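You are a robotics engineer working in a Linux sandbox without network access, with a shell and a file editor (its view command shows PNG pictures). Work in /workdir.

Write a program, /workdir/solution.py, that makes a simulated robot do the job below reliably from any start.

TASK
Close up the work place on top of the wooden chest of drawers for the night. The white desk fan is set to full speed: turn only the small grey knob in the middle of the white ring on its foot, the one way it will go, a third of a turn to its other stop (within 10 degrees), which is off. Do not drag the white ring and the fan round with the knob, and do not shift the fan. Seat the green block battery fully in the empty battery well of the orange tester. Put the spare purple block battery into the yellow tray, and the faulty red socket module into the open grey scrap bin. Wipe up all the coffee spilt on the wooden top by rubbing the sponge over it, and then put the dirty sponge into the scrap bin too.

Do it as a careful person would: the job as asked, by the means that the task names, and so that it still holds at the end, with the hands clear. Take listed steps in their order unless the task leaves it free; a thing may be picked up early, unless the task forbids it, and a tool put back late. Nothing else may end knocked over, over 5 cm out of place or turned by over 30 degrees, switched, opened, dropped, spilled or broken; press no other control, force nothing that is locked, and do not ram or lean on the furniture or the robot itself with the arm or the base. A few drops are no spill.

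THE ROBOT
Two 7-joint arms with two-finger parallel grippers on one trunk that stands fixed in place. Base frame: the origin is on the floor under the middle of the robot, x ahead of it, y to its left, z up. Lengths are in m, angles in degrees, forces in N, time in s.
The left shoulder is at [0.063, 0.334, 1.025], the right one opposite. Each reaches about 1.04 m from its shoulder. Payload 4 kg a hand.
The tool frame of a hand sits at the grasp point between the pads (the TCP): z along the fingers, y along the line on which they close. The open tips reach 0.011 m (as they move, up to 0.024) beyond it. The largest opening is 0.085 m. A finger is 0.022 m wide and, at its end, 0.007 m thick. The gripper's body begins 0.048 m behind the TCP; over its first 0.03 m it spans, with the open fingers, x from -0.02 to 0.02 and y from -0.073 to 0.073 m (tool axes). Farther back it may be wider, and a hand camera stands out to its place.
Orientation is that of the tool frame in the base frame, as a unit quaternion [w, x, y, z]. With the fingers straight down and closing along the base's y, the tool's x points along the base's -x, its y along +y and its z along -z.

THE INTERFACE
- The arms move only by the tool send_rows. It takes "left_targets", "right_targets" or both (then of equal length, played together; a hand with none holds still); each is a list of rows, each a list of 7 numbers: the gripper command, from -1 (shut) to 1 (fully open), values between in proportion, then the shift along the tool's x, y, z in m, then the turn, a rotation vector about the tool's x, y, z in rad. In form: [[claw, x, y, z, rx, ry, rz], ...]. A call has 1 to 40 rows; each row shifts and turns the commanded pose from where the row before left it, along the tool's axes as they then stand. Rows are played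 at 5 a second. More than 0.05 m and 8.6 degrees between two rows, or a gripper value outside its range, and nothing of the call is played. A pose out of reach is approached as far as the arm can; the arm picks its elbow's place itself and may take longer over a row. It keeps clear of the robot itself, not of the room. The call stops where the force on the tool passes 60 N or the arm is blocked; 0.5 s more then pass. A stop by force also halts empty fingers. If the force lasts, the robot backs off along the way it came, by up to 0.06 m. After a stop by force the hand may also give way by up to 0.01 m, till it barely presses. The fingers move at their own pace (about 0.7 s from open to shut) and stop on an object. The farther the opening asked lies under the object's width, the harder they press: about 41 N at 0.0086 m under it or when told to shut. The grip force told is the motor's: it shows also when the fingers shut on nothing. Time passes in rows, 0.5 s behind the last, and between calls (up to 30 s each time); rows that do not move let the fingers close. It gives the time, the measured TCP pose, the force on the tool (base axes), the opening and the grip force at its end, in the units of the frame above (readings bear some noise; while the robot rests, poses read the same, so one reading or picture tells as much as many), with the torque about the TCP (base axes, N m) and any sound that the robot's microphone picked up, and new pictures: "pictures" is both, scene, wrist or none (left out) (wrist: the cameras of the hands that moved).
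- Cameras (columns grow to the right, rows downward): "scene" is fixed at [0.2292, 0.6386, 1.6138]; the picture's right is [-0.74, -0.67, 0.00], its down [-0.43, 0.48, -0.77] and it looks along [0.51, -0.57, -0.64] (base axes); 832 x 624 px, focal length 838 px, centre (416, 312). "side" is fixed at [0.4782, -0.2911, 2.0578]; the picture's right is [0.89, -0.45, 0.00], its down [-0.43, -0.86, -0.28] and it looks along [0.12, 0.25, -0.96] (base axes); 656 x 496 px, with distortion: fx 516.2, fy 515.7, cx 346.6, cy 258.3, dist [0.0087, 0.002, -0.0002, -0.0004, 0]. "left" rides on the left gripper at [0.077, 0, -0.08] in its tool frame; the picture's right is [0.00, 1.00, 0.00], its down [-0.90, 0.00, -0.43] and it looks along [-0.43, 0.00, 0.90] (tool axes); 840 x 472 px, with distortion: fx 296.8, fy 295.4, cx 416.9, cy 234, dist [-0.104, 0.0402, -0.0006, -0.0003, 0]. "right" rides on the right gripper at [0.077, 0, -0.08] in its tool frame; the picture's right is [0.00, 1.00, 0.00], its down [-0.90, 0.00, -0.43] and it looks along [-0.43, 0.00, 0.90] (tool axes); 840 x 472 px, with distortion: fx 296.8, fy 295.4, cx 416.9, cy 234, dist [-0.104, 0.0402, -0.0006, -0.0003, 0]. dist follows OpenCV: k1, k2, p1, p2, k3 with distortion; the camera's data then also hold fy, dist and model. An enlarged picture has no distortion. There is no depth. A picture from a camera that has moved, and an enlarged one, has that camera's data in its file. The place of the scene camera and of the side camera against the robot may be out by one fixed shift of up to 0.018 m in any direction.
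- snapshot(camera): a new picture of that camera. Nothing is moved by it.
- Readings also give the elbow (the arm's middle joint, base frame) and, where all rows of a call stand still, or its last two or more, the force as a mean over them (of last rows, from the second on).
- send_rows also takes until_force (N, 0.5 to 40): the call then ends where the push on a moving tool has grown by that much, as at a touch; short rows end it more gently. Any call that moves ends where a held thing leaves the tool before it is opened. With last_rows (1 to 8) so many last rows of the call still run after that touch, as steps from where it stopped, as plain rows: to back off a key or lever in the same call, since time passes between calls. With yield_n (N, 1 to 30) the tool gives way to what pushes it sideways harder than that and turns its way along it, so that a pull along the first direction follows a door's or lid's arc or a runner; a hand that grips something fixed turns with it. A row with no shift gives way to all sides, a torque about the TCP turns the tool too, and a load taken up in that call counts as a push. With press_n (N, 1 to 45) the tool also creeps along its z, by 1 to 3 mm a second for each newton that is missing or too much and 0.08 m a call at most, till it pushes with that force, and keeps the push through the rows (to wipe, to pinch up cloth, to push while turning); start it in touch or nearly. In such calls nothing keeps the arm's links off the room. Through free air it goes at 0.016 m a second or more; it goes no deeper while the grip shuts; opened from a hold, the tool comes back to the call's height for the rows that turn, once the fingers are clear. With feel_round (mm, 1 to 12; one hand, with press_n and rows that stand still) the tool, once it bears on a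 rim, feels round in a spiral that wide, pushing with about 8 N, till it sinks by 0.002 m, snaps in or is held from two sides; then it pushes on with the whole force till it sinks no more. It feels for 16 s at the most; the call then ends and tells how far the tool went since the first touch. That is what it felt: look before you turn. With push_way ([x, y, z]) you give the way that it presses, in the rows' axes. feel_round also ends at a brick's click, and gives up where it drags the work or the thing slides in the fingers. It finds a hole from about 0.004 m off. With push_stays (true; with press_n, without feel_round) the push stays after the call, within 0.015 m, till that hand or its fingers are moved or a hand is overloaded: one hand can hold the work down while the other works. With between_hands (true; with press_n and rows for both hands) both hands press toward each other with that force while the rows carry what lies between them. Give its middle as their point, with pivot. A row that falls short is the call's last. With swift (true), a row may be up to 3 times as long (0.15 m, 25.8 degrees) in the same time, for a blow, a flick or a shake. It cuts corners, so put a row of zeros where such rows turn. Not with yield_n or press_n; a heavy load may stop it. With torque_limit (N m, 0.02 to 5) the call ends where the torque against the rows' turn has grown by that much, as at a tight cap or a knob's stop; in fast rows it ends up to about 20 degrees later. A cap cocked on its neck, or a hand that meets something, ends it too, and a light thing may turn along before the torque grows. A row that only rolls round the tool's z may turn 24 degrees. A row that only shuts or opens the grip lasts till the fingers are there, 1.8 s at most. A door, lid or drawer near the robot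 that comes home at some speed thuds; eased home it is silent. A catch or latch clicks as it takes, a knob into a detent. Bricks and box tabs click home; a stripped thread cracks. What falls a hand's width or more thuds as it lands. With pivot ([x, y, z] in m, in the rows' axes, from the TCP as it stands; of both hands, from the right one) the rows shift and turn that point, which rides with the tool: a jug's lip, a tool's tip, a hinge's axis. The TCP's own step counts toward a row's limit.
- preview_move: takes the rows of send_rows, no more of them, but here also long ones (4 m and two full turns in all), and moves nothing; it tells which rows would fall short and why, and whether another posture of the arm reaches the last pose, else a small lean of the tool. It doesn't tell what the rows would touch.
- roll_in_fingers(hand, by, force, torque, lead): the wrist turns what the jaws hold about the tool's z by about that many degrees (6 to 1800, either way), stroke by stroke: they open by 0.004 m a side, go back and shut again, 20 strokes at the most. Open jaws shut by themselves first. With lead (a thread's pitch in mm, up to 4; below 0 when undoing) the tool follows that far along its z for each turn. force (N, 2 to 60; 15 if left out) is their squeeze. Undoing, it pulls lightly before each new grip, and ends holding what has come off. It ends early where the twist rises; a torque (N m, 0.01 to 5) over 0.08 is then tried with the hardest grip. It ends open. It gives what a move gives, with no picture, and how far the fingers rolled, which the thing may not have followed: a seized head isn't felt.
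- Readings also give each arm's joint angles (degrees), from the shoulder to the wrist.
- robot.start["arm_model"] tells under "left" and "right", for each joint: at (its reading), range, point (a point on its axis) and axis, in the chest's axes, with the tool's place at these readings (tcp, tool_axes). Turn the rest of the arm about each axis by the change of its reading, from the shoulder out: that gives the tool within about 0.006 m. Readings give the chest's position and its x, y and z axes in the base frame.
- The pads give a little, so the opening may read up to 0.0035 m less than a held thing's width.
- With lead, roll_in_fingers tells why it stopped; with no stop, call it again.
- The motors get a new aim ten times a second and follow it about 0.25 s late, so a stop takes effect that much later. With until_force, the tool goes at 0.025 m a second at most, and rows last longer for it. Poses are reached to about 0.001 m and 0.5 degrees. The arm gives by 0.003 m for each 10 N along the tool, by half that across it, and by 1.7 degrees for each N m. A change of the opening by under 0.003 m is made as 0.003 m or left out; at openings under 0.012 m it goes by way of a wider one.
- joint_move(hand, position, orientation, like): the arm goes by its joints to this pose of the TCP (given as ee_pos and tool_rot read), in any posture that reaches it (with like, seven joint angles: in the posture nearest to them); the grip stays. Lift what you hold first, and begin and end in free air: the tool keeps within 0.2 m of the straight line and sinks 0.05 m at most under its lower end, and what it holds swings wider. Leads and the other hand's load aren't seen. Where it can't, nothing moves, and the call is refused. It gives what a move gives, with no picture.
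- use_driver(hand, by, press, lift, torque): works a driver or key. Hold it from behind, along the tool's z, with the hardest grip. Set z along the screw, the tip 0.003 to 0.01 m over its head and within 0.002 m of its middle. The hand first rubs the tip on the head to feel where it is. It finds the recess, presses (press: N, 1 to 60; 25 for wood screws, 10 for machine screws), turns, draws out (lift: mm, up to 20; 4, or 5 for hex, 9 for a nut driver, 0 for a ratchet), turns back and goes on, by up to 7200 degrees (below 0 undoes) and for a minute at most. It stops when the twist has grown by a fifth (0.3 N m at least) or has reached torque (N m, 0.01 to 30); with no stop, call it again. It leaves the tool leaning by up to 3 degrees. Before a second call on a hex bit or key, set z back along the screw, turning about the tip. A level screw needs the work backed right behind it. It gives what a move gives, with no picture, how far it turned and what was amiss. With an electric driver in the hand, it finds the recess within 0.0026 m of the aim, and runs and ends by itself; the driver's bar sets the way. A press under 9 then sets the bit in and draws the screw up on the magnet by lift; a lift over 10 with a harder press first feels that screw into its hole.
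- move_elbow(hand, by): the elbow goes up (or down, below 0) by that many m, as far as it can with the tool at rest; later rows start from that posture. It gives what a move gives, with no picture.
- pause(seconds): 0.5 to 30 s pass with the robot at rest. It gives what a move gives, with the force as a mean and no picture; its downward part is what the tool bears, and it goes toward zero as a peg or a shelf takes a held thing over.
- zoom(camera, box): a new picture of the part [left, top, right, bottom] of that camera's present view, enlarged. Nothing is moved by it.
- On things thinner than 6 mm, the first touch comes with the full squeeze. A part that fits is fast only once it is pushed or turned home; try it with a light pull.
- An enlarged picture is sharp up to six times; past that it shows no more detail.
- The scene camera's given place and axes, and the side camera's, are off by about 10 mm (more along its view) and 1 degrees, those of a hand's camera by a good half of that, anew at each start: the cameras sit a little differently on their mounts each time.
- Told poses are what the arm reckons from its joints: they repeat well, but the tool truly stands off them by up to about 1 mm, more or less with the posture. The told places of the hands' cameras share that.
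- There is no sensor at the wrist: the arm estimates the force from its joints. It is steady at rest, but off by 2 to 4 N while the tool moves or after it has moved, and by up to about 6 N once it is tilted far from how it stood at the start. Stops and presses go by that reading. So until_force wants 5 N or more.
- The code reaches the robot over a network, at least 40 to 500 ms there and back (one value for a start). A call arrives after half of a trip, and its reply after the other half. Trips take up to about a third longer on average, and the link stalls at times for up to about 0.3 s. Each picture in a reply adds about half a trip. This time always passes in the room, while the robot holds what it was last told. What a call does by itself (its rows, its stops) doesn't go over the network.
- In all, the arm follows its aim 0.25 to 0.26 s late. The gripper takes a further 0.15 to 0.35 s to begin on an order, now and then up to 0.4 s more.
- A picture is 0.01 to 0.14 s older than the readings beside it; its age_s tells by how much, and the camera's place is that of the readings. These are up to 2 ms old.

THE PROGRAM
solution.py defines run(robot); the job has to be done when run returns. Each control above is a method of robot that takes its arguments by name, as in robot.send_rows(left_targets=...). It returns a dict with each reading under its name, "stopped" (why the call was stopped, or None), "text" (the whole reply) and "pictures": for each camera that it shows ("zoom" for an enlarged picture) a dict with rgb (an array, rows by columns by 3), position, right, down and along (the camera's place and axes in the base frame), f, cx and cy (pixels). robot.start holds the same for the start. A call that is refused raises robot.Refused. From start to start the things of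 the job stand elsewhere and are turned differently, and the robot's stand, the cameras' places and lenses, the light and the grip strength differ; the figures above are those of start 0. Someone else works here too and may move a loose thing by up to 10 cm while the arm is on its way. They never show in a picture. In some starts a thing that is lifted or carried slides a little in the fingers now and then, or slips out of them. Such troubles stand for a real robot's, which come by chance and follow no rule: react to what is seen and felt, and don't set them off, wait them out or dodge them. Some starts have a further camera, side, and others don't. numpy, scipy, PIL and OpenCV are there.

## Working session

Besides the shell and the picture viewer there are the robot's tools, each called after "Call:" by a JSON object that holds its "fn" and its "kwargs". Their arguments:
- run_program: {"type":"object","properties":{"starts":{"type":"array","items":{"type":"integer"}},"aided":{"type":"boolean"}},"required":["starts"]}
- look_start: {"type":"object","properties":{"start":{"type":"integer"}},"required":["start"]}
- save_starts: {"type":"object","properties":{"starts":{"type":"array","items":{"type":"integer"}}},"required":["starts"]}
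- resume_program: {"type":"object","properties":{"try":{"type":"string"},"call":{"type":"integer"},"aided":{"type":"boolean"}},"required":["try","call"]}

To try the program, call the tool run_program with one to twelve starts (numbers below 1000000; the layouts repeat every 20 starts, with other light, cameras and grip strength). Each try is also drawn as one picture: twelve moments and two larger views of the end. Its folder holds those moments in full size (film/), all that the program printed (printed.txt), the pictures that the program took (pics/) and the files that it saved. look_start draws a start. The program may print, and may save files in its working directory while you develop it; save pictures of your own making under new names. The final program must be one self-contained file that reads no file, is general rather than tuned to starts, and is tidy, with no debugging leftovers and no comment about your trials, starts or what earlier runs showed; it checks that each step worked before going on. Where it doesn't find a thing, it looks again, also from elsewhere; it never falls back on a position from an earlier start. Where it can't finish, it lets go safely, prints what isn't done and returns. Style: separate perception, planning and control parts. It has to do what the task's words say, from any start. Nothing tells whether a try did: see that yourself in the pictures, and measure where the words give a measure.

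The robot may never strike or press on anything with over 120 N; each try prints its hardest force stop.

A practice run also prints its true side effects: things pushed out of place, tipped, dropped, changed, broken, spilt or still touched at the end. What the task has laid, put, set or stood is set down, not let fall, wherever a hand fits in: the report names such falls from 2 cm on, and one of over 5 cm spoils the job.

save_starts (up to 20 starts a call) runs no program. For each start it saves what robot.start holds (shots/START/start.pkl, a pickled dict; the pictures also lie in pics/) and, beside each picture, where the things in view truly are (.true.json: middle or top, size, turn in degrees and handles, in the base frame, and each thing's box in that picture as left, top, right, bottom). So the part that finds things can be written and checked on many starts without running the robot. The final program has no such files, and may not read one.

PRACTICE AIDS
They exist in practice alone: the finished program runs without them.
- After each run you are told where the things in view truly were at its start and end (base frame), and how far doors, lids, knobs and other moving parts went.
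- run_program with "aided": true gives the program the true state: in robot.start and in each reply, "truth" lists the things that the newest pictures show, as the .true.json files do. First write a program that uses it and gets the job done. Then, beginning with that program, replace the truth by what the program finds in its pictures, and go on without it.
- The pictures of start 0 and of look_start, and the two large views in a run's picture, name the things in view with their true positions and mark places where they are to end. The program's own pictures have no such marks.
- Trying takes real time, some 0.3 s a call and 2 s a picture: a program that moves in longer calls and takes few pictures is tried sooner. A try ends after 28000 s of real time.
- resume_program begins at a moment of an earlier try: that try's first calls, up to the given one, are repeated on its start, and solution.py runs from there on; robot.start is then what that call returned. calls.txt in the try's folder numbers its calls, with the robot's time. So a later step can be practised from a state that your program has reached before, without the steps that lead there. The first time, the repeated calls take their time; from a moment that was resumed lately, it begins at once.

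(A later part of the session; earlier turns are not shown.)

```bash
cd /workdir; sed -n 1001,1360p solution.py
```

```text
# Planning
# ======================================================================================

SIDES = ('right', 'left')
BIN_INSIDE = np.array([0.067, 0.097])
FINGER_ROOM, RELEASE_ROOM = 0.02, 0.011
HOVER = 0.07
CAMERA = np.array([0.077, 0.0, -0.08])
REGRASP_COST = 0.018
WELL_PUSH = 0.0055


@dataclass
class Solid:
    """A box or an upright cylinder that the hand keeps a margin from."""
    pose: np.ndarray
    size: tuple
    margin: float
    cylinder: bool = False
    rounding: float = 0.0

    def distance(self, points):
        local = np.abs((points - self.pose[:3, 3].astype(np.float32)) @ self.pose[:3, :3].astype(np.float32))
        half = np.array(self.size, np.float32) / 2 - self.rounding
        if self.cylinder:
            beyond = [np.hypot(local[..., 0], local[..., 1]) - half[0], local[..., 2] - half[2]]
        else:
            beyond = [local[..., k] - half[k] for k in range(3)]
        outside = np.sqrt(sum(np.maximum(part, 0) ** 2 for part in beyond))
        return outside + np.minimum(np.max(beyond, axis=0), 0) - self.rounding - self.margin


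def walls(pose, size, thickness, margin):
    long, wide, high = size
    return [Solid(pose @ frame(sign * (size[k] - thickness[k]) / 2 * axis), wall, margin)
            for k, (axis, wall) in enumerate([(X, (thickness[0], wide, high)), (Y, (long, thickness[1], high))])
            for sign in (-1, 1)]


@dataclass
class Scene:
    """What is known of the work place."""
    table: Table
    fan: np.ndarray = None
    poses: dict = field(default_factory=dict)
    clutter: list = field(default_factory=list)
    tray_contents: list = field(default_factory=list)
    coffee: np.ndarray = field(default_factory=lambda: np.zeros((0, 3)))
    shunned: list = field(default_factory=list)

    def misgivings(self, tools):
        """The cost of tool poses that are like ones in which the hand has failed."""
        cost = np.zeros(tools.shape[:-2])
        for failed in self.shunned:
            gap = tools - failed
            cost += 0.02 * ((length(gap[..., :3, 3]) < 0.015) & (length(gap[..., :3, :3]).max(axis=-1) < 0.3))
        return cost

    def others(self, kind):
        return {other: pose for other, pose in self.poses.items() if other is not kind}

    def hulls(self):
        things = [hull_of(pose, kind.size) for kind, pose in self.poses.items()]
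        return things + ([] if self.fan is None else fan_hulls(self.fan))

    def solids(self, without=()):
        table, middle = self.table, (self.table.low + self.table.high) / 2
        depth, width = table.high - table.low
        solids = [Solid(upright(table.high[0] + 0.1, middle[1], 1.0), (0.2, 3.0, 2.0), 0.0)]
        solids += [Solid(upright(middle[0], middle[1] + side * (width / 2 + 0.1), 1.0), (depth, 0.2, 2.0), 0.0)
                   for side in (-1, 1)]
        if 'table' not in without:
            solids.append(Solid(upright(*middle, table.height - 0.3), (depth + 0.02, width, 0.6), 0.001))
        solids += [Solid(pose, size, 0.003) for pose, size in self.clutter]
        if self.fan is not None and 'fan' not in without:
            solids += self.fan_solids()
        for kind, pose in self.poses.items():
            if kind in without:
                continue
            if kind is BIN:
                solids += walls(pose, kind.size, (0.005, 0.016), 0.004)
            elif kind is TRAY:
                solids += walls(pose, kind.size, (0.003, 0.003), 0.002)
                solids.append(Solid(pose @ frame((0, 0, -0.007)), (0.12, 0.09, 0.002), 0.0))
                solids += [Solid(place, size, 0.001) for place, size in self.tray_contents]
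            elif kind is TESTER:
                solids.append(Solid(pose, kind.size, 0.002, rounding=0.003))
                solids.append(Solid(pose @ frame((0, -0.018, 0.02)), (0.11, 0.03, 0.014), 0.003))
                solids.append(Solid(pose @ frame((0.012, 0.022, 0.02)), (0.018, 0.018, 0.012), 0.002))
            else:
                solids.append(Solid(pose, kind.size, 0.002))
        return solids

    def fan_solids(self):
        def part(offset, diameter, height, margin, level=False, rounding=0.0):
            pose = self.fan @ frame(offset, spin(Y, 90.0 * level))
            return Solid(pose, (diameter, diameter, height), margin, True, rounding)
        return [part((KNOB_TO_FOOT, 0, 0.011), 2 * FOOT_RADIUS, 0.022, 0.002, rounding=0.008),
                part((0, 0, 0.03), 0.076, 0.06, 0.003),
                part((0.09, 0, 0.12), 0.06, 0.24, 0.005),
                part((0.033, 0, 0.265), 0.274, 0.1, 0.01, True, 0.04),
                part((0.13, 0, 0.265), 0.13, 0.14, 0.01, True, 0.02)]


def hand_spheres(opening):
    """The hand and wrist as spheres in the tool frame: x, y, z and radius."""
    half, tip = 500 * opening, 1000 * fingertip(opening)
    link = np.linspace((half + 26, tip - 49), (61, -62 - 0.66 * half), 4)
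    finger = [((-7.5, 0, 7.5), [half + 3.5], tip - np.arange(3.5, 38, 6.5), 3.6),
              ((-4, 4), [half + 7], tip - np.arange(14, 40, 8), 7),
              ((-11, 0, 11), [half + 10], (tip - 46, tip - 58), 8),
              ((-6, 6), [half + 18], [tip - 44], 8)] + [((-7, 7), [y], [z], 8) for y, z in link]
    groups = finger + [(xs, -np.array(ys), zs, radius) for xs, ys, zs, radius in finger] + [
        ([0], (-36, -12, 12, 36), (-68, -88), 21), ((-22, 22), (-14, 0, 14), [-86], 10),
        ((-20, 20), (-19, 19), (-96, -108), 12), ((-26, 26), [0], (-96, -108), 12),
        ([0], [0], (-125, -150, -180, -210), 40), ([0], [0], (-245, -280, -315), 50),
        ([-49], (-12, 0, 12), (-91, -103, -116), 8),
        ((72, 91), (-15, 0, 15), (-91, -109), 9), ([52], [0], [-116], 16),
        ((45, 63), (-30, 0, 30), [-153], 17)]
    return np.array([(*centre, radius) for *axes, radius in groups for centre in itertools.product(*axes)]) / 1000


def box_spheres(pose, size):
    radius = min(size) / 4
    axes = [np.linspace(radius - side / 2, side / 2 - radius, int(np.ceil(side / radius / 1.8))) for side in size]
    centres = carry(pose, list(itertools.product(*axes)))
    return np.column_stack([centres, np.full(len(centres), radius)])


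def clearance(poses, spheres, solids, most=0.03):
    """For each pose, the least room between some spheres and the solids' margins."""
    least = np.full(len(poses), most)
    radii = spheres[:, 3].astype(np.float32)
    for first in range(0, len(poses), 400):
        centres = carry(poses[first:first + 400], spheres[:, :3]).astype(np.float32)
        middle = (centres.max(axis=0) + centres.min(axis=0)) / 2
        spread = length(centres.max(axis=0) - middle) + radii
        for solid in solids:
            near = solid.distance(middle) - spread < most
            if near.any():
                room = (solid.distance(centres[:, near]) - radii[near]).min(axis=1)
                least[first:first + 400] = np.minimum(least[first:first + 400], room)
    return least


def joint_angles(side, poses):
    """The joint angles that give tool poses with the elbow at its highest."""
    elbow = elbow_offset(side, poses)
    upper, fore = elbow / UPPER_ARM, wrist_offset(side, poses) - elbow
    fore = fore / length(fore)[..., None]
    azimuth = heading(wrist_offset(side, poses))
    across = direction(azimuth + 90)
    wrist = np.stack([np.cross(across, fore), across, fore], -2) @ poses[..., :3, :3]
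    sign = 1 if side == 'right' else -1
    return np.stack([sign * azimuth,
                     np.degrees(np.arctan2((upper * direction(azimuth)).sum(-1), upper[..., 2])),
                     np.zeros_like(azimuth),
                     np.degrees(np.arccos(np.clip((upper * fore).sum(-1), -1, 1))),
                     -sign * heading(wrist[..., 2]),
                     np.degrees(np.arccos(np.clip(wrist[..., 2, 2], -1, 1))),
                     sign * heading(wrist[..., 2, :])], -1)


def strain(side, poses):
    """The cost of holding tool poses: infinite where the arm cannot or should not."""
    joints, span = joint_angles(side, poses), length(wrist_offset(side, poses))
    shoulder, roll, bend, twist = joints[..., 1], np.abs(joints[..., 4]), joints[..., 5], np.abs(joints[..., 6])
    wound = np.abs(winding(side, poses) - 180)
    possible = ((span < REACH) & (span > 0.3) & (shoulder > 9) & (bend < 108) & (roll < 105)
                & (twist < 158) & (wound < 160))
    cost = (0.1 * np.maximum(span - 0.7, 0) + 1e-4 * np.maximum(np.maximum(twist, wound) - 135, 0)
            + 1e-4 * np.maximum(roll - 60, 0) + 2e-4 * np.maximum(25 - bend, 0))
    return np.where(possible, cost, np.inf)


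def tightness(room):
    return np.where(room < 0, np.inf, 0.8 * np.maximum(0.006 - room, 0))


# ---- Ways through the air ----

def within_reach(side, poses):
    """Draws poses toward the shoulder, at their height, as far as the arm's reach asks."""
    wrist = wrist_offset(side, poses)
    excess = length(wrist[..., :2]) - np.sqrt(np.maximum(REACH ** 2 - wrist[..., 2] ** 2, 0))
    return shifted(poses, -np.maximum(excess, 0)[..., None] * direction(heading(wrist)))


def chain(side, waypoints, step, turn):
    return np.vstack([within_reach(side, interpolate(side, a, b, step, turn))
                      for a, b in zip(waypoints, waypoints[1:])])


def route(side, start, end, spheres, solids, beyond=-np.inf):
    """Waypoints from start to end that keep clear of the solids, as low and short as may be.

    The hand would rather stay beyond an x, so that what it holds stays over the top.
    """
    def raised(pose, height, front=np.inf):
        offset = max(height - pose[2, 3], 0) * Z + min(front - pose[0, 3], 0) * X
        return within_reach(side, shifted(pose, offset))

    def price(waypoints):
        path = chain(side, waypoints, 0.012, 4.0)
        room = clearance(path, spheres, solids)
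        if room.min() < needed:
            return np.inf
        awkward = np.mean(~np.isfinite(strain(side, path)) | (path[:, 0, 3] < beyond))
        return length(np.diff(path[:, :3, 3], axis=0)).sum() + np.maximum(0.022 - room, 0).sum() * 4 + 0.3 * awkward

    needed = min(0.004, clearance(np.array([start, end]), spheres, solids).min() - 0.0005)
    low = min(start[2, 3], end[2, 3])
    options = [[start, end]] + [[start, raised(start, low + rise, front), raised(end, low + rise, front), end]
                                for rise in (0.03, 0.06, 0.1, 0.15) for front in (np.inf, 0.62)]
    random = np.random.default_rng(0)
    for _ in range(8):
        prices = [price(waypoints) for waypoints in options]
        if min(prices) < np.inf:
            return options[int(np.argmin(prices))]
        options = [[start] + [within_reach(side, shifted(pose, random.uniform((-0.18, -0.15, 0), (0.03, 0.15, 0.2))))
                              for pose in (start, end)] + [end] for _ in range(15)]
    raise Trouble('no clear way for the hand')


def vantage(side, points, scene, now, spheres, sees, away_from, beyond):
    """A tool pose from which the hand's camera shows many of some points.

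    sees tells which points of the tool frame the camera shows. Gives the cost and the pose, or None.
    """
    target = (points.min(axis=0) + points.max(axis=0)) / 2
    azimuth = heading(target - SHOULDER[side])
    yaw, lean, slant, way, far = np.array(list(itertools.product(
        range(40, 321, 35), (0, 20, 40), (0.1, 0.4, 0.8), range(0, 360, 45), (0.22, 0.3)))).T
    eyes = target + far[:, None] * (Z + slant[:, None] * direction(way))
    poses = tool_pose(eyes, azimuth + yaw, lean, azimuth) @ frame(-CAMERA)
    cost = (strain(side, poses) + 0.006 * slant ** 2 + 0.02 * far + 0.02 * (poses[:, 0, 3] < beyond)
            + 0.01 * length(poses[:, :3, 3] - now[:3, 3]) + 3e-5 * np.abs(winding(side, poses) - winding(side, now)))
    for other in away_from:
        cost += 0.4 * np.maximum(0.1 - length(eyes - other), 0)
    shown = sees(carry(inverse(poses), points))
    best = np.argsort(cost - 0.06 * shown.mean(axis=1))[:200]
    solids = scene.solids()
    best = best[np.isfinite(cost[best]) & (clearance(poses[best], spheres, solids) > 0.015)]
    lines = np.linspace(eyes[best, None], points + 0.008 * Z, 30)[8:].astype(np.float32)
    for solid in solids:
        shown[best] &= solid.distance(lines).min(axis=0) > 0
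    best = best[shown[best].any(axis=1)]
    cost -= 0.06 * shown.mean(axis=1)
    return min(((cost[k], poses[k]) for k in best), key=lambda option: option[0], default=None)


# ---- Taking things and letting them go ----

@dataclass
class Grasp:
    """A way to hold a thing: its pose in the tool frame, and its width between the pads."""
    held: np.ndarray
    width: float
    cost: float
    side: str = None
    skew: float = 0.0
    room: float = FINGER_ROOM

    def tool(self, pose):
        """Where the hand takes a thing; closing turns the thing by the skew."""
        return turned(pose, self.skew) @ inverse(self.held)

    def made(self, tool, pose):
        """The grasp that comes about where the fingers close on a thing and centre it."""
        return replace(self, held=frame((inverse(tool) @ pose)[:3, 3] * (1, 0, 1), self.held[:3, :3]))


@dataclass
class Release:
    """Where the hand lets go, and where it comes from and goes back to."""
    pose: np.ndarray
    entry: np.ndarray
    cost: float
    fall: float = 0.0


@dataclass
class Transfer:
    grasp: Grasp
    release: Release
    goal: object

    @property
    def cost(self):
        return self.grasp.cost + self.release.cost

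    @property
    def place(self):
        return self.release.pose @ self.grasp.held


def grip_opening(kind, width):
    """The opening at which a thing of some width is held; foam that is squeezed hard would cling."""
    return 0.87 * width if kind is SPONGE else width


def grasps_of(kind, pose, gaps=(0.004,), pitches=(0, 15, 30, 45, 60), shares=(0, 0.5, 1)):
    """Grasps on a resting thing; the fingertips stay a gap above its underside."""
    size, up = np.array(kind.size), np.abs(pose[2, :3]).argmax()
    pad = np.array(list(itertools.product(np.arange(-0.01, 0.011, 0.002), [0], -np.arange(0.001, 0.036, 0.002))))
    grasps = []
    for closing, along in itertools.permutations(set(range(3)) - {up}):
        width, slack = size[closing], size[along] / 2 - 0.009
        if width > 0.065:
            continue
        tip = fingertip(grip_opening(kind, width))
        for sign, gap, pitch, share in itertools.product(
                (-1, 1), gaps, {s * p for p in pitches for s in (-1, 1)},
                {s * p for p in shares for s in (-1, 1)} if slack > 0.008 else [0]):
            across = sign * pose[:3, closing]
            rotation = np.column_stack([np.cross(across, -Z), across, -Z]) @ spin(Y, pitch)
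            rise = gap + 0.011 * abs(rotation[2, 0]) - 0.006 * rotation[2, 2] - size[up] / 2
            point = pose[:3, 3] + share * slack * pose[:3, along] + rise * Z
            held = inverse(frame(point - (tip - 0.006) * rotation[:, 2], rotation)) @ pose
            touching = (np.abs(carry(inverse(held), pad + tip * Z)) < size / 2).all(axis=1).sum() * 4e-6
            deepest = carry(held, box_corners(-size / 2, size / 2))[:, 2].min()
            if touching > 0.9e-4 and deepest > -0.04 and rotation[2, 0] > -0.55:
                cost = (0.005 * (pitch / 60) ** 2 + 0.003 * abs(share) + 0.008 * (width > size[along])
                        + 0.006 * max(-rotation[2, 0], 0))
                grasps.append(Grasp(held, width, cost + 20 * max(2.4e-4 - touching, 0),
                                    room=0.014 if kind is SPONGE else FINGER_ROOM))
    return sorted(grasps, key=lambda grasp: grasp.cost)


def lift_way(tool):
    """The way out of a grasp: back along the fingers, and more upward the flatter they lie."""
    return np.array([*(-tool[:2, 2] * min(-2 * tool[2, 2], 1.0)), max(-tool[2, 2], 0.5)])


def working_spheres(kind, width, room):
    """The hand opened some room wider than a thing, and its tips once they have closed on it."""
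    closed = hand_spheres(grip_opening(kind, width))
    return np.vstack([hand_spheres(min(width + room, FULL_OPENING)), closed[closed[:, 2] > closed[:, 2].max() - 0.008]])


def take_costs(side, kind, poses, grasps, scene):
    """The cost of each grasp (columns) on a thing at each of some poses (rows)."""
    tools = poses[:, None] @ inverse(np.array([grasp.held for grasp in grasps]))
    flat, solids = tools.reshape(-1, 4, 4), scene.solids([kind])
    cost = np.maximum(strain(side, flat), strain(side, backed(flat, 0.03))).reshape(tools.shape[:2])
    cost[~np.isfinite(strain(side, within_reach(side, backed(flat, HOVER)))).reshape(cost.shape)] = np.inf
    widths = np.array([grasp.width for grasp in grasps])
    for width in set(widths):
        spheres = working_spheres(kind, width, grasps[0].room)
        for back in (0.0, 0.015, 0.035, HOVER):
            alive = np.isfinite(cost) & (widths == width)
            cost[alive] += tightness(clearance(backed(tools[alive], back), spheres, solids, 0.006)) / (1 + 99 * back)
    return cost + scene.misgivings(tools) + [grasp.cost for grasp in grasps]


def flat_releases(goal, side, grasps, places, place_costs, scene, rise):
    """For each grasp, the best of some places to lay the thing down in, coming from above."""
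    releases, solids = [], scene.solids([goal.kind])
    for grasp in grasps:
        tools = places @ inverse(grasp.held)
```

```bash
cd /workdir; sed -n 1361,1900p solution.py
```

```text
        cost = place_costs + scene.misgivings(tools) + np.maximum(strain(side, tools), strain(side, shifted(tools, rise * Z)))
        best = np.argsort(cost)[:40]
        best = best[np.isfinite(cost[best])]
        spheres = working_spheres(goal.kind, grasp.width, goal.room)
        for share in (0.0, 0.4, 1.0):
            cost[best] += tightness(clearance(shifted(tools[best], share * rise * Z), spheres, solids, 0.006)) / 2
            best = best[np.isfinite(cost[best])]
        k = best[cost[best].argmin()] if len(best) else None
        releases.append(None if k is None else Release(tools[k], shifted(tools[k], rise * Z), cost[k]))
    return releases


def lying(kind, grasps_from, xs, ys, level, yaws):
    """Poses of a thing that rests on the same face as in another pose."""
    x, y, yaw = (values.ravel() for values in np.meshgrid(xs, ys, yaws))
    rise = np.abs(grasps_from[2, :3]) @ kind.size / 2
    return frame(np.column_stack([x, y, np.full(len(x), level + rise)]), spin(Z, yaw) @ grasps_from[:3, :3])


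def toppling(kind, places, pose):
    """Poses on an edge, between a pose and some flat places, from which a thing falls onto these."""
    tilted = places @ frame(rotation=spin(np.cross(pose[2, :3], places[:, 2, :3]), 40.0))
    return shifted(tilted, (np.abs(tilted[:, 2:3, :3]) @ kind.size - kind.size[2]) / 2 * Z)


def settled(kind, pose):
    """The pose in which a thing comes to rest that is let go on an edge."""
    axis = np.abs(pose[2, :3]).argmax()
    rotation = Rotation.align_vectors([Z], [np.sign(pose[2, axis]) * pose[:3, axis]])[0].as_matrix() @ pose[:3, :3]
    return frame(pose[:3, 3] + (kind.size[axis] - np.abs(pose[2, :3]) @ kind.size) / 2 * Z, rotation)


class Goal:
    """Where a thing is to go: the grasps that suit it, and how it is let go there."""
    container, stand_off = None, 0.06

    def __init__(self, kind):
        self.kind = kind

    @property
    def room(self):
        """How much wider than the thing the fingers open; foam that leans on a pad would catch on its tip."""
        return RELEASE_ROOM if self.kind is not SPONGE else 0.025 if self.container else 0.016

    def leeway(self, release):
        """How far above its release the hand may let go if it meets something on the way."""
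        return 0.014

    def grasps(self, pose):
        return grasps_of(self.kind, pose)

    def releases(self, side, grasps, pose, scene):
        raise NotImplementedError


class IntoWell(Goal):
    container, room = TESTER, 0.006

    def grasps(self, pose):
        grasps = grasps_of(self.kind, pose, (0.0095,), (0, 7, 14), (0,)) if abs(pose[2, 2]) > 0.9 else []
        return [replace(grasp, cost=grasp.cost + 0.01 * (grasp.held[0, 0] > 0))
                for grasp in grasps if grasp.width == self.kind.size[1]]

    def releases(self, side, grasps, pose, scene):
        rises = np.arange(0.007, 0.012, 0.0005)
        places = scene.poses[TESTER] @ WELL @ frame(rises[:, None] * Z, spin(X, 180.0 * (pose[2, 2] < 0)))
        return flat_releases(self, side, grasps, places, 0.9 * (rises - 0.009), scene, 0.025)


def way_into_well(well, place, sideways):
    """Poses of the battery that dip its flat end into the well, level it and push it to the wall."""
    edge = frame(np.array(BATTERY_SIZE) * (0.5, 0, -0.5))
    rim, flip = TESTER.size[2] - WELL_FLOOR, frame(rotation=well[:3, :3].T @ place[:3, :3])
    stages = [(-0.0025, rim + 0.004, 7.0), (-0.0025, rim - 0.0045, 7.0), (0.003, rim - 0.0045, 7.0),
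              (0.003, (place - well)[2, 3], 0.0), (WELL_PUSH, (place - well)[2, 3], 0.0)]
    return [well @ edge @ frame((ahead, sideways, rise), spin(Y, tilt)) @ inverse(edge) @ flip
            for ahead, rise, tilt in stages]


class IntoTray(Goal):
    container = TRAY

    def releases(self, side, grasps, pose, scene):
        tray = scene.poses[TRAY]
        places = tray @ lying(self.kind, pose, np.arange(-0.042, 0.043, 0.006), np.arange(-0.024, 0.025, 0.006),
                              TRAY_FLOOR - TRAY.size[2] / 2, np.arange(0.0, 360.0, 15.0))
        beside = walls(tray, (*TRAY.size[:2], 0.1), (0.003, 0.003), 0.003)
        beside += [Solid(place, (*size[:2], 0.1), 0.003) for place, size in scene.tray_contents]
        room = clearance(places, box_spheres(frame(), self.kind.size), beside, 0.01)
        return flat_releases(self, side, grasps, places[room > 0], 0.5 * (0.01 - room[room > 0]), scene, 0.03)


class OntoTable(Goal):
    """A free spot of the top, where a thing is laid down to be taken anew."""

    def __init__(self, kind, places, costs):
        super().__init__(kind)
        self.places, self.costs = places, costs

    def releases(self, side, grasps, pose, scene):
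        return flat_releases(self, side, grasps, self.places, self.costs, scene, 0.04)


class IntoBin(Goal):
    container, stand_off = BIN, 0.02

    def leeway(self, release):
        return max(0.042 - release.fall, 0.006)

    def releases(self, side, grasps, pose, scene):
        """Lowers the hand in many stances, then in more stances around the best of them."""
        random, solids, container = np.random.default_rng(0), scene.solids([self.kind, 'fan']), scene.poses[BIN]
        azimuth = heading(container[:3, 3] - SHOULDER[side])
        releases = [None] * len(grasps)
        for width in {grasp.width for grasp in grasps}:
            group = [k for k, grasp in enumerate(grasps) if grasp.width == width]
            spheres = working_spheres(self.kind, width, self.room)
            stances = random.uniform((-0.06, -0.085, 0, 0, azimuth - 50), (0.06, 0.085, 360, 55, azimuth + 50), (6000, 5))
            for scatter in (1.0, 0.7, 0.4, 0.2, 0.1, 0.0):
                stances, deepest, efforts = self.lower(side, stances, spheres, solids, container)
                if not len(stances):
                    break
                seeds = []
                for k in group:
                    tools, entries, costs, falls = self.let_go(side, deepest, grasps[k], container)
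                    costs += efforts + scene.misgivings(tools)
                    n = costs.argmin()
                    if costs[n] < (releases[k].cost if releases[k] else np.inf):
                        releases[k] = Release(tools[n], entries[n], costs[n], falls[n])
                    seeds += [(costs[m] + grasps[k].cost, m) for m in np.argsort(costs)[:2]]
                chosen = stances[list(dict.fromkeys(m for _, m in sorted(seeds)))[:24]]
                noise = random.normal(0, scatter, (30, len(chosen), 5)) * (0.01, 0.02, 15, 5, 12)
                stances = np.vstack([chosen, *(chosen + noise)])
        return releases

    @staticmethod
    def lower(side, stances, spheres, solids, container):
        """How deep the hand gets in each stance: x and y in the bin, yaw, lean and its heading."""
        tools = tool_pose(carry(container, np.pad(stances[:, :2], ((0, 0), (0, 1)))), *stances[:, 2:].T)
        usable = np.isfinite(strain(side, shifted(tools, -0.03 * Z)))
        stances, tools = stances[usable], shifted(tools[usable], 0.1 * Z)
        moving, steps = np.arange(len(tools)), np.zeros(len(tools))
        for _ in range(14):
            room = clearance(tools[moving], spheres, solids, 0.04)
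            moving, room = moving[room > 0.0005], room[room > 0.0005]
            tools[moving, 2, 3] -= np.maximum(room, 0.002)
            steps[moving] += 1
        effort = np.where(steps > 0, strain(side, tools), np.inf)
        return stances[np.isfinite(effort)], tools[np.isfinite(effort)], effort[np.isfinite(effort)]

    def let_go(self, side, deepest, grasp, container):
        """For each stance: the poses to let go in and to come from, the cost, and how far the thing sinks.

        Where it would sink far, the hand uses up its margin from the rim.
        """
        floor, rim = container[2, 3] - BIN.size[2] / 2 + BIN_FLOOR, container[2, 3] + BIN.size[2] / 2
        lowest = hull_of(deepest @ grasp.held, self.kind.size)[..., 2:].min(axis=1)
        tools = shifted(deepest, np.maximum(floor + 0.002 - lowest, 0) * Z)
        entries = within_reach(side, shifted(deepest, (rim + 0.02 - lowest) * Z))
        corners, way = hull_of(tools @ grasp.held, self.kind.size), (entries - tools)[:, None, :3, 3]
        at_rim = corners + np.maximum(rim - corners[..., 2:], 0) / np.maximum(way[..., 2:], 1e-3) * way
        room = (BIN_INSIDE - np.abs(carry(inverse(container), np.hstack([corners, at_rim]))[..., :2])).min(axis=(1, 2))
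        fall = corners[..., 2].mean(axis=1) - floor - min(self.kind.size) / 2
        cost = tightness(room - 0.002) + 0.5 * fall + 1.5 * np.maximum(fall - 0.015, 0)
        cost[length(wrist_offset(side, tools)) > REACH] = np.inf
        further = np.clip((fall - 0.028) / 2, 0, 0.005)
        return shifted(tools, -further[:, None] * Z), entries, cost, fall - further


class ForWiping(Goal):
    """The sponge is taken by its middle, so that it can be pressed flat on the top."""

    def grasps(self, pose):
        return grasps_of(self.kind, pose, (0.009,), (0, 12, 24), (0,)) if abs(pose[2, 0]) < 0.1 else []

    def releases(self, side, grasps, pose, scene):
        releases, wet = [], scene.coffee[::4]
        for grasp in grasps:
            strokes, left = plan_strokes(side, grasp, pose, wet, scene, 0.014)
            cost = 0.1 * left / len(wet) + 0.002 * len(strokes)
            releases.append(Release(strokes[0][0], shifted(strokes[0][0], 0.03 * Z), cost) if strokes else None)
        return releases


def plan_strokes(side, grasp, pose, wet, scene, step=0.007):
    """Straight strokes (pairs of tool poses) that rub over wet points; also how many stay wet."""
    table, solids = scene.table, scene.solids([SPONGE, 'table'])
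    spheres = np.vstack([hand_spheres(grip_opening(SPONGE, grasp.width)), box_spheres(grasp.held, SPONGE.size)])
    stance = spin(Z, -heading(pose[:, 0])) @ pose[:3, :3]
    half = np.abs(stance) @ SPONGE.size / 2
    rubbing = half[:2] * (0.8, 0.63)
    lanes = []
    for yaw in range(0, 360, 30):
        axes = spin(Z, yaw)
        local = wet @ axes
        us, vs = (np.arange(local[:, k].min() - 0.03, local[:, k].max() + 0.031, step) for k in (0, 1))
        cells = np.stack(np.meshgrid(us, vs, [table.height + half[2]], indexing='ij'), -1)[:, :, 0]
        tools = frame(cells @ axes.T, axes @ stance) @ inverse(grasp.held)
        free = np.isfinite(strain(side, shifted(tools, 0.03 * Z).reshape(-1, 4, 4))).reshape(cells.shape[:2])
        free &= (cells @ axes.T)[..., 0] > table.low[0] + 0.025
        free[free] = clearance(shifted(tools[free], -0.003 * Z), spheres, solids, 0.008) > 0.005
        for way in (0, 1):
            for row in range(free.shape[1 - way]):
                line = np.take(free, row, axis=1 - way)
                edges = np.flatnonzero(np.diff(np.pad(line, 1).astype(int))).reshape(-1, 2)
                for first, last in edges[np.diff(edges)[:, 0] * step > 0.025]:
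                    run = np.take(cells, row, axis=1 - way)[first:last]
                    offset = np.abs(local[:, :2] - np.clip(local, run[0], run[-1])[:, :2])
                    lanes.append(((offset < rubbing).all(axis=1), local[:, way], run[:, way],
                                  np.take(tools, row, axis=1 - way)[first:last], rubbing[way], offset[:, 1 - way]))
    strokes, left = [], np.ones(len(wet), bool)
    while lanes and left.any() and len(strokes) < 8:
        def worth(lane):
            turning = abs(winding(side, lane[3][0]) - winding(side, strokes[-1][0])) if strokes else 0.0
            gained = (1 - 4 * lane[5])[lane[0] & left].sum()
            return gained * (1 - turning / 400) * (1 - min(30 * strain(side, lane[3][0]), 0.5))
        covered, position, run, tools, span, _ = max(
            sorted(lanes, key=lambda lane: -(lane[0] & left).sum())[:150], key=worth)
        if not (covered & left).any():
            break
        ends = position[covered & left].min() - 1.2 * span, position[covered & left].max() + 1.2 * span
        first, last = (np.abs(run - end).argmin() for end in ends)
        strokes.append((tools[first], tools[last]))
        left &= ~covered
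    return strokes, left.sum()


def ways_to_take(kind, pose, grasps, scene):
    """The grasps that either hand can make on a resting thing, the cheapest first.

    Only where there is none does the hand open less, or come askew.
    """
    ways = []
    for skew, narrow in itertools.product((0, 12, 24), (False, True)) if grasps else ():
        tried = [replace(grasp, room=0.009, cost=grasp.cost + 0.006) for grasp in grasps] if narrow else grasps
        for side, turn in itertools.product(SIDES, {-skew, skew}):
            costs = take_costs(side, kind, turned(pose, turn)[None], tried, scene)[0] + 0.001 * skew
            ways += [replace(grasp, cost=cost, side=side, skew=turn) for grasp, cost in zip(tried, costs) if cost < np.inf]
        if ways:
            break
    return sorted(ways, key=lambda grasp: grasp.cost)


def transfers(goal, grasps, pose, scene):
    """How each of some grasps brings a thing to a goal, the cheapest first."""
    found = []
    for side in SIDES:
        own = [grasp for grasp in grasps if grasp.side == side]
        found += [Transfer(grasp, release, goal)
                  for grasp, release in zip(own, goal.releases(side, own, pose, scene) if own else ()) if release]
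    return sorted(found, key=lambda transfer: transfer.cost)


def free_places(kind, near, scene):
    """Poses in which a thing lies flat on the top with room around it, and dry."""
    table, solids = scene.table, scene.solids([kind, 'table'])
    xs, ys = table.low[0] + np.arange(0.06, 0.27, 0.035), np.arange(table.low[1] + 0.2, table.high[1] - 0.2, 0.035)
    spots = lying(kind, frame(), xs, ys, table.height, [0.0])
    room = clearance(spots, np.array([[0, 0, 0, kind.size[0] / 2]]), solids, 0.05)
    if len(scene.coffee):
        apart = length(spots[:, None, :2, 3] - scene.coffee[::3, :2]).min(axis=1)
        room = np.minimum(room, 4 * (apart - kind.size[0] / 2 - 0.005))
    order = np.argsort(-np.minimum(room, 0.04) + 0.03 * length(spots[:, :3, 3] - near))
    chosen = []
    for k in order[room[order] > 0.008]:
        if all(length(spots[k, :3, 3] - other[:3, 3]) > 0.06 for other in chosen):
            chosen.append(spots[k])
    return np.array([spot @ upright(0, 0, 0, yaw) for spot in chosen[:8] for yaw in range(0, 360, 20)]).reshape(-1, 4, 4)


def set_downs(kind, rested, scene, grasps):
    """Transfers that lay a thing on a free spot, on the face on which it rested."""
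    places = free_places(kind, rested[:3, 3], scene)
    rise = np.abs(rested[2, :3]) @ kind.size / 2 - kind.size[2] / 2
    return transfers(OntoTable(kind, places @ frame(rise * Z, rested[:3, :3]), 0.0), grasps, rested, scene)


def plan_set_down(kind, rested, scene, grasp):
    found = set_downs(kind, rested, scene, [grasp])
    if not found:
        raise Trouble(f'no place was found to lay the {kind.name} down')
    return found[0]


def plan_transfer(goal, pose, scene, regrasp_cost=REGRASP_COST, holding=None):
    """Brings a thing to its goal, or first to a free spot where it can be taken better.

    pose tells how the thing rests, or rested before it was taken with the grasp in holding.
    """
    def options(grasps):
        return [replace(holding, cost=0.0)] if holding else ways_to_take(kind, pose, grasps, scene)

    kind = goal.kind
    direct = transfers(goal, options(goal.grasps(pose)), pose, scene)[:1]
    if direct and direct[0].cost < regrasp_cost:
        return direct[0]
    flat = pose if abs(pose[2, 2]) > 0.9 else upright(*pose[:3, 3])
    ideal = transfers(goal, [replace(grasp, side=side) for grasp in goal.grasps(flat) for side in SIDES], flat, scene)[:12]
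    places = free_places(kind, pose[:3, 3], scene) @ frame(rotation=spin(X, 180.0 * (flat[2, 2] < 0)))
    staged = []
    if ideal and len(places):
        onward = np.min([take_costs(way.grasp.side, kind, places, [way.grasp], scene)[:, 0]
                         + way.release.cost for way in ideal], axis=0)
        grasps = grasps_of(kind, pose, (0.004, 0.008))
        if flat is not pose:
            places = toppling(kind, np.vstack([places, places @ frame(rotation=spin(X, 180.0))]), pose)
            onward = np.concatenate([onward, onward + REGRASP_COST])
            grasps = [grasp for grasp in grasps if (places @ inverse(grasp.held))[:, 2, 2].min() < -0.75]
        staged = transfers(OntoTable(kind, places, onward + regrasp_cost), options(grasps)[:40], pose, scene)
    found = direct + staged or set_downs(kind, pose, scene, options(grasps_of(kind, pose))[:10])
    return min(found, key=lambda transfer: transfer.cost, default=None)


# ---- Touching and turning ----

def plan_touches(points, scene):
    """The hand, and its poses, whose shut fingertips touch two points with one edge."""
    options, spheres = [], hand_spheres(0.0)
    for side, half_turn, pitch in itertools.product(SIDES, (0, 180), (-16, -8, 8, 16)):
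        rotation = spin(Z, heading(points[1] - points[0]) + half_turn) @ FINGERS_DOWN @ spin(Y, pitch)
        edge = rotation @ (-0.011 * np.sign(rotation[2, 0]), 0.0, fingertip(0.0))
        tools = frame(points - edge, rotation)
        raised = shifted(tools, 0.022 * Z)
        cost = np.maximum(strain(side, tools), strain(side, raised)).max() + 2e-4 * abs(pitch)
        options.append((cost + tightness(clearance(shifted(tools, 0.005 * Z), spheres, scene.solids([GREEN]))).max(), side, tools))
    cost, side, tools = min(options, key=lambda option: option[0])
    if cost == np.inf:
        raise Trouble('the battery in the well cannot be reached')
    return side, tools


def at_knob(centre, way, back=0.0):
    """The tool pose, almost level and under the fan's head, in which the pads lie beside the knob."""
    return backed(tool_pose(centre + 0.017 * Z, way + 180, 68, way), 0.012 + back)


def round_knob(start, centre, way, back=0.0):
    """Poses that swing the hand round the knob's axis till it points a way."""
    now = heading(start[:, 2])
    ways = now + np.linspace(0, wrap(way - now), int(abs(wrap(way - now)) / 3) + 2)[1:]
    poses = np.array([at_knob(centre, step, back) for step in ways])
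    return shifted(poses, np.linspace(start[:3, 3] - at_knob(centre, now, back)[:3, 3], np.zeros(3), len(ways) + 1)[1:])


# ======================================================================================
# Control
# ======================================================================================

MOST_ROWS = 40
SQUEEZE = 0.008
GUARD = 10.0
PARK = {'left': tool_pose((0.49, 0.42, 1.11), 180), 'right': tool_pose((0.49, -0.40, 1.11), 180)}


class Arm:
    """One arm with its gripper and its camera."""

    def __init__(self, robot, side, readings):
        self.robot, self.side, self.readings = robot, side, readings
        self.mount = Mount(robot.start, side)
        self.aim, self.asked = self.pose, FULL_OPENING
        self.load, self.grasp = None, None
        self.lens = self.view_of(robot.start['pictures'][side])

    @property
    def pose(self):
        return pose_of(self.readings, self.side)

    @property
    def opening(self):
        return self.readings[self.side + '_gripper_width']

    @property
    def gripping(self):
        return self.readings[self.side + '_grip_force'] > 0.7

    @property
    def tangled(self):
        """Whether the shoulder or the wrist has flipped over, which brings joints to their stops."""
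        joints = self.readings[self.side + '_joint angles']
        return joints[1] < 0 or joints[5] < 0 and abs(joint_angles(self.side, self.pose)[4]) < 90

    def spheres(self):
        hand = np.vstack([hand_spheres(width) for width in (self.opening, max(self.asked, 0.0))])
        return np.vstack([hand, box_spheres(self.grasp.held, self.load.size)]) if self.load else hand

    # ---- Moving ----

    def rows(self, poses):
        """Tool poses as the rows of one call."""
        claw = np.clip(2 * self.asked / FULL_OPENING - 1, -1, 1)
        steps = inverse(np.array([self.aim, *poses[:-1]])) @ poses
        turns = Rotation.from_matrix(steps[:, :3, :3]).as_rotvec()
        return {self.side + '_targets': np.column_stack([np.full(len(poses), claw), steps[:, :3, 3], turns]).tolist()}

    def followable(self, poses):
        """How many of some poses the arm can be trusted to follow."""
        text = self.robot.preview_move(**self.rows(poses))['text']
        row, short = re.search(r'row (\d+)', text), re.search(r'short by ([\d.]+) m and ([\d.]+) deg', text)
        if not row:
            return len(poses)
        slightly = short and float(short[1]) < 0.006 and float(short[2]) < 3.0
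        return int(row[1]) - (not slightly)

    def send(self, poses, **options):
        """Moves through tool poses in one call; tells whether the arm was stopped."""
        reply = self.robot.send_rows(**self.rows(poses), **options)
        self.readings.update(reply)
        self.aim = self.pose if reply['stopped'] else poses[-1]
        return bool(reply['stopped'])

    def play(self, poses, **options):
        """Moves through tool poses, minding the load; tells whether the arm was stopped."""
        for first in range(0, len(poses), MOST_ROWS):
            stopped = self.send(poses[first:first + MOST_ROWS], **options)
            if stopped and self.load:
                self.send([self.aim])
            if self.load and not self.gripping:
                kind, self.load = self.load, None
                raise Slipped(f'the {kind.name} slipped out of the fingers')
            if stopped:
                return True
        return False

    def move(self, end, step=0.02):
        """A straight move where nothing should be in the way."""
        if self.play(interpolate(self.side, self.aim, end, step)):
            raise Trouble('the hand was stopped on its way')

    def feel(self, end, force=GUARD):
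        """A slow straight move that ends at a touch; tells whether there was one."""
        return self.play(interpolate(self.side, self.aim, end, 0.004, 2.0), until_force=force)

    def travel(self, end, scene):
        """A move through the air round whatever is in the way."""
        def go(goal):
            self.follow(route(self.side, self.aim, goal, self.spheres(), scene.solids([self.load]), beyond)[1:])

        beyond = scene.table.low[0] + 0.04 if self.load else -np.inf
        if self.tangled:
            refuge = shifted(PARK[self.side], (-0.06, 0.0, 0.02))
            go(frame(refuge[:3, 3], self.aim[:3, :3]))
            self.unfold(refuge)
        go(end)

    def unfold(self, end):
        """A move by the joints, away from the top, that ends in the usual posture."""
        turn = np.roll(Rotation.from_matrix(end[:3, :3]).as_quat(), 1)
        self.readings.update(self.robot.joint_move(hand=self.side, position=end[:3, 3].tolist(),
                                                   orientation=turn.tolist(),
                                                   like=joint_angles(self.side, end).tolist()))
        self.aim = self.pose

    def follow(self, waypoints):
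        """A move through the air in straight pieces."""
        poses = [self.aim]
        for waypoint in waypoints:
            if differ(poses[-1], waypoint, 0.0005, 0.3):
                poses += [*chain(self.side, [poses[-1], waypoint], 0.03 if self.load else 0.04, 7.0), waypoint]
        self.sweep(poses[1:] or poses)

    def sweep(self, poses):
        """Moves through poses in the air, but only as far at a time as the arm can follow."""
        end = poses[-1]
        while len(poses):
            count = self.followable(poses[:MOST_ROWS])
            if self.play(poses[:count]):
                raise Trouble('the hand was stopped on its way')
            if not self.raise_elbow(0.08 if count else 0.02) and not count:
                raise Trouble('the arm cannot follow its way')
            poses = poses[count:]
        self.settle(end)

    def raise_elbow(self, slack):
        """Brings the elbow back up if it has drifted; tells whether it rose."""
        before = np.array(self.readings[self.side + '_elbow'])
        if length(SHOULDER[self.side] + elbow_offset(self.side, self.pose) - before) > slack:
            self.readings.update(self.robot.move_elbow(hand=self.side, by=0.4))
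            self.aim = self.pose
        return length(self.readings[self.side + '_elbow'] - before) > 0.01

    def settle(self, target, tolerance=0.0012):
        """Corrects what the tool is off its target."""
        for _ in range(3):
            if not differ(self.pose, target, tolerance, 0.7):
                return
            self.aim = self.pose
            self.move(target)
        if differ(self.pose, target, 0.004, 2.0):
            raise Trouble('the hand does not reach its place')

    def withdraw(self, table):
        """Draws the hand back along its fingers till it is clear of the small things on the top."""
        low = table.height + 0.085 - self.aim[2, 3]
        if low > 0:
            self.move(within_reach(self.side, backed(self.aim, min(low / max(-self.aim[2, 2], 0.1), 0.08))))

    # ---- Gripping ----

    def set_opening(self, width):
        self.asked = min(width, FULL_OPENING)
        self.play([self.aim])

    def close_on(self, kind, grasp):
        """Closes the fingers; tells whether they hold something as wide as the thing."""
        expected = grip_opening(kind, grasp.width)
        self.set_opening(expected if kind is SPONGE else expected - SQUEEZE)
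        if self.gripping and -0.006 < self.opening - expected < 0.004:
            self.load, self.grasp = kind, grasp
        return self.load is not None

    def let_go(self, room):
        self.load = None
        self.set_opening(self.grasp.width + room)

    # ---- Looking ----

    def hidden(self):
        """What stands in the camera's way, in the tool frame."""
        load = [hull_of(self.grasp.held, np.add(self.load.size, 4 * self.load.tolerance))] if self.load else []
        return hand_outline(self.opening) + load

    def view_of(self, picture, gains=None):
        return View(picture, self.pose[:3, 3], self.mount, self.hidden(), gains)

    def look(self, gains=None):
        return self.view_of(self.robot.snapshot(camera=self.side)['pictures'][self.side], gains)

    def zoom(self, view, points):
        """An enlarged picture of some points of the present view."""
        pixels, size = view.pixels(points), np.array(view.open.shape[::-1])
        half = np.minimum(np.maximum(np.ptp(pixels, axis=0) / 2 + 12, (70, 40)), size / 2)
        middle = np.clip((pixels.min(axis=0) + pixels.max(axis=0)) / 2, half, size - half)
        box = [int(value) for value in (*(middle - half), *(middle + half))]
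        return self.view_of(self.robot.zoom(camera=self.side, box=box)['pictures']['zoom'], view.gains)


# ======================================================================================
# The job
# ======================================================================================
```

```bash
cd /workdir; grep -n -E '^.{121,}$' src/*.py | grep -v -E ':\s*say\(' ; cat > dev/unused.py <<'E'
import ast,collections,builtins
src=open('/workdir/solution.py').read(); t=ast.parse(src)
loads=collections.Counter(n.id for n in ast.walk(t) if isinstance(n,ast.Name) and isinstance(n.ctx,ast.Load))
attrs=collections.Counter(n.attr for n in ast.walk(t) if isinstance(n,ast.Attribute) and isinstance(n.ctx,ast.Load))
defined=set(dir(builtins))
for n in t.body:
    names=[]
    if isinstance(n,(ast.FunctionDef,ast.ClassDef)): names=[n.name]
    elif isinstance(n,ast.Assign): names=[x.id for tt in n.targets for x in ast.walk(tt) if isinstance(x,ast.Name)]
    elif isinstance(n,(ast.Import,ast.ImportFrom)): names=[(a.asname or a.name) for a in n.names]
    for x in names:
        if x in defined and x not in dir(builtins): print('twice',x)
        defined.add(x)
        if not loads[x]: print('unused global',x)
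    if isinstance(n,ast.ClassDef):
        for m in n.body:
            if isinstance(m,ast.FunctionDef) and not m.name.startswith('__') and not attrs[m.name]: print('unused method',n.name,m.name)
for n in ast.walk(t):
    if isinstance(n,ast.Attribute) and isinstance(n.ctx,ast.Store) and not attrs[n.attr]: print('unused attr',n.attr)
def funcs(b):
    for n in b:
        if isinstance(n,ast.FunctionDef): yield n
        elif isinstance(n,ast.ClassDef): yield from funcs(n.body)
for f in funcs(t.body):
    st={n.id for n in ast.walk(f) if isinstance(n,ast.Name) and isinstance(n.ctx,ast.Store)}
    ar={a.arg for n in ast.walk(f) if isinstance(n,ast.arguments) for a in n.args+n.kwonlyargs+[x for x in (n.vararg,n.kwarg) if x]}
    inner={n.name for n in ast.walk(f) if isinstance(n,(ast.FunctionDef,ast.ExceptHandler)) and n is not f and n.name}
    ld={n.id for n in ast.walk(f) if isinstance(n,ast.Name) and isinstance(n.ctx,ast.Load)}
    for x in (st|ar|inner)-ld-{'_','self'}: print('unused local',f.name,x)
    for x in ld-st-ar-inner-defined: print('UNDEFINED',f.name,x)
E
python3 dev/unused.py; cat dev/ed.py
```

```text
src/b2_things.py:71:OVERTURNED_SPONGE = replace(SPONGE, colour=is_foam, outline=slab((-0.046, -0.031, -0.016), (0.046, 0.031, 0.016), 0.008))
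src/b2_things.py:398:    area = (is_sponge(after) & by_fingers & (after.open > 0)).sum() * (length(resting - after.eye) / after.focal[0]) ** 2
src/b2_things.py:483:    head = [circle(radius, depth) @ spin(Y, -90.0) + 0.265 * Z for radius, depth in ((0.14, -0.01), (0.14, 0.08), (0.07, 0.2))]
src/c_planning.py:364:        cost = place_costs + scene.misgivings(tools) + np.maximum(strain(side, tools), strain(side, shifted(tools, rise * Z)))
src/c_planning.py:481:            stances = random.uniform((-0.06, -0.085, 0, 0, azimuth - 50), (0.06, 0.085, 360, 55, azimuth + 50), (6000, 5))
src/c_planning.py:601:            ways += [replace(grasp, cost=cost, side=side, skew=turn) for grasp, cost in zip(tried, costs) if cost < np.inf]
src/c_planning.py:631:    return np.array([spot @ upright(0, 0, 0, yaw) for spot in chosen[:8] for yaw in range(0, 360, 20)]).reshape(-1, 4, 4)
src/c_planning.py:661:    ideal = transfers(goal, [replace(grasp, side=side) for grasp in goal.grasps(flat) for side in SIDES], flat, scene)[:12]
src/c_planning.py:688:        options.append((cost + tightness(clearance(shifted(tools, 0.005 * Z), spheres, scene.solids([GREEN]))).max(), side, tools))
src/e_job.py:198:            if self.approach(arm, kind, grasp, strict) and self.pick(arm, kind, grasp.made(arm.pose, scene.poses[kind])):
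src/e_job.py:427:                scene.fan = turned(shifted(scene.fan, centre - scene.fan[:3, 3] - KNOB_HEIGHT * Z), np.clip(error, -15, 15))
src/e_job.py:497:            if self.pick(arm, kind, replace(grasp, held=inverse(arm.pose) @ well @ frame(heights.mean() * Z, spin(Y, slope)))):
unused method View onto
unused local leeway release
unused local releases grasps
unused local releases scene
unused local releases pose
unused local releases side
unused local releases pose
unused local releases pose
def edit(p,pairs):
    p='/workdir/'+p; s=open(p).read()
    for a,b in pairs:
        if isinstance(a,tuple):
            i=s.index(a[0]); j=s.index(a[1],i+1) if a[1] else len(s); s=s[:i]+b+s[j:]
        else:
            assert a in s,(p,a); s=s.replace(a,b)
    open(p,'w').write(s)
```

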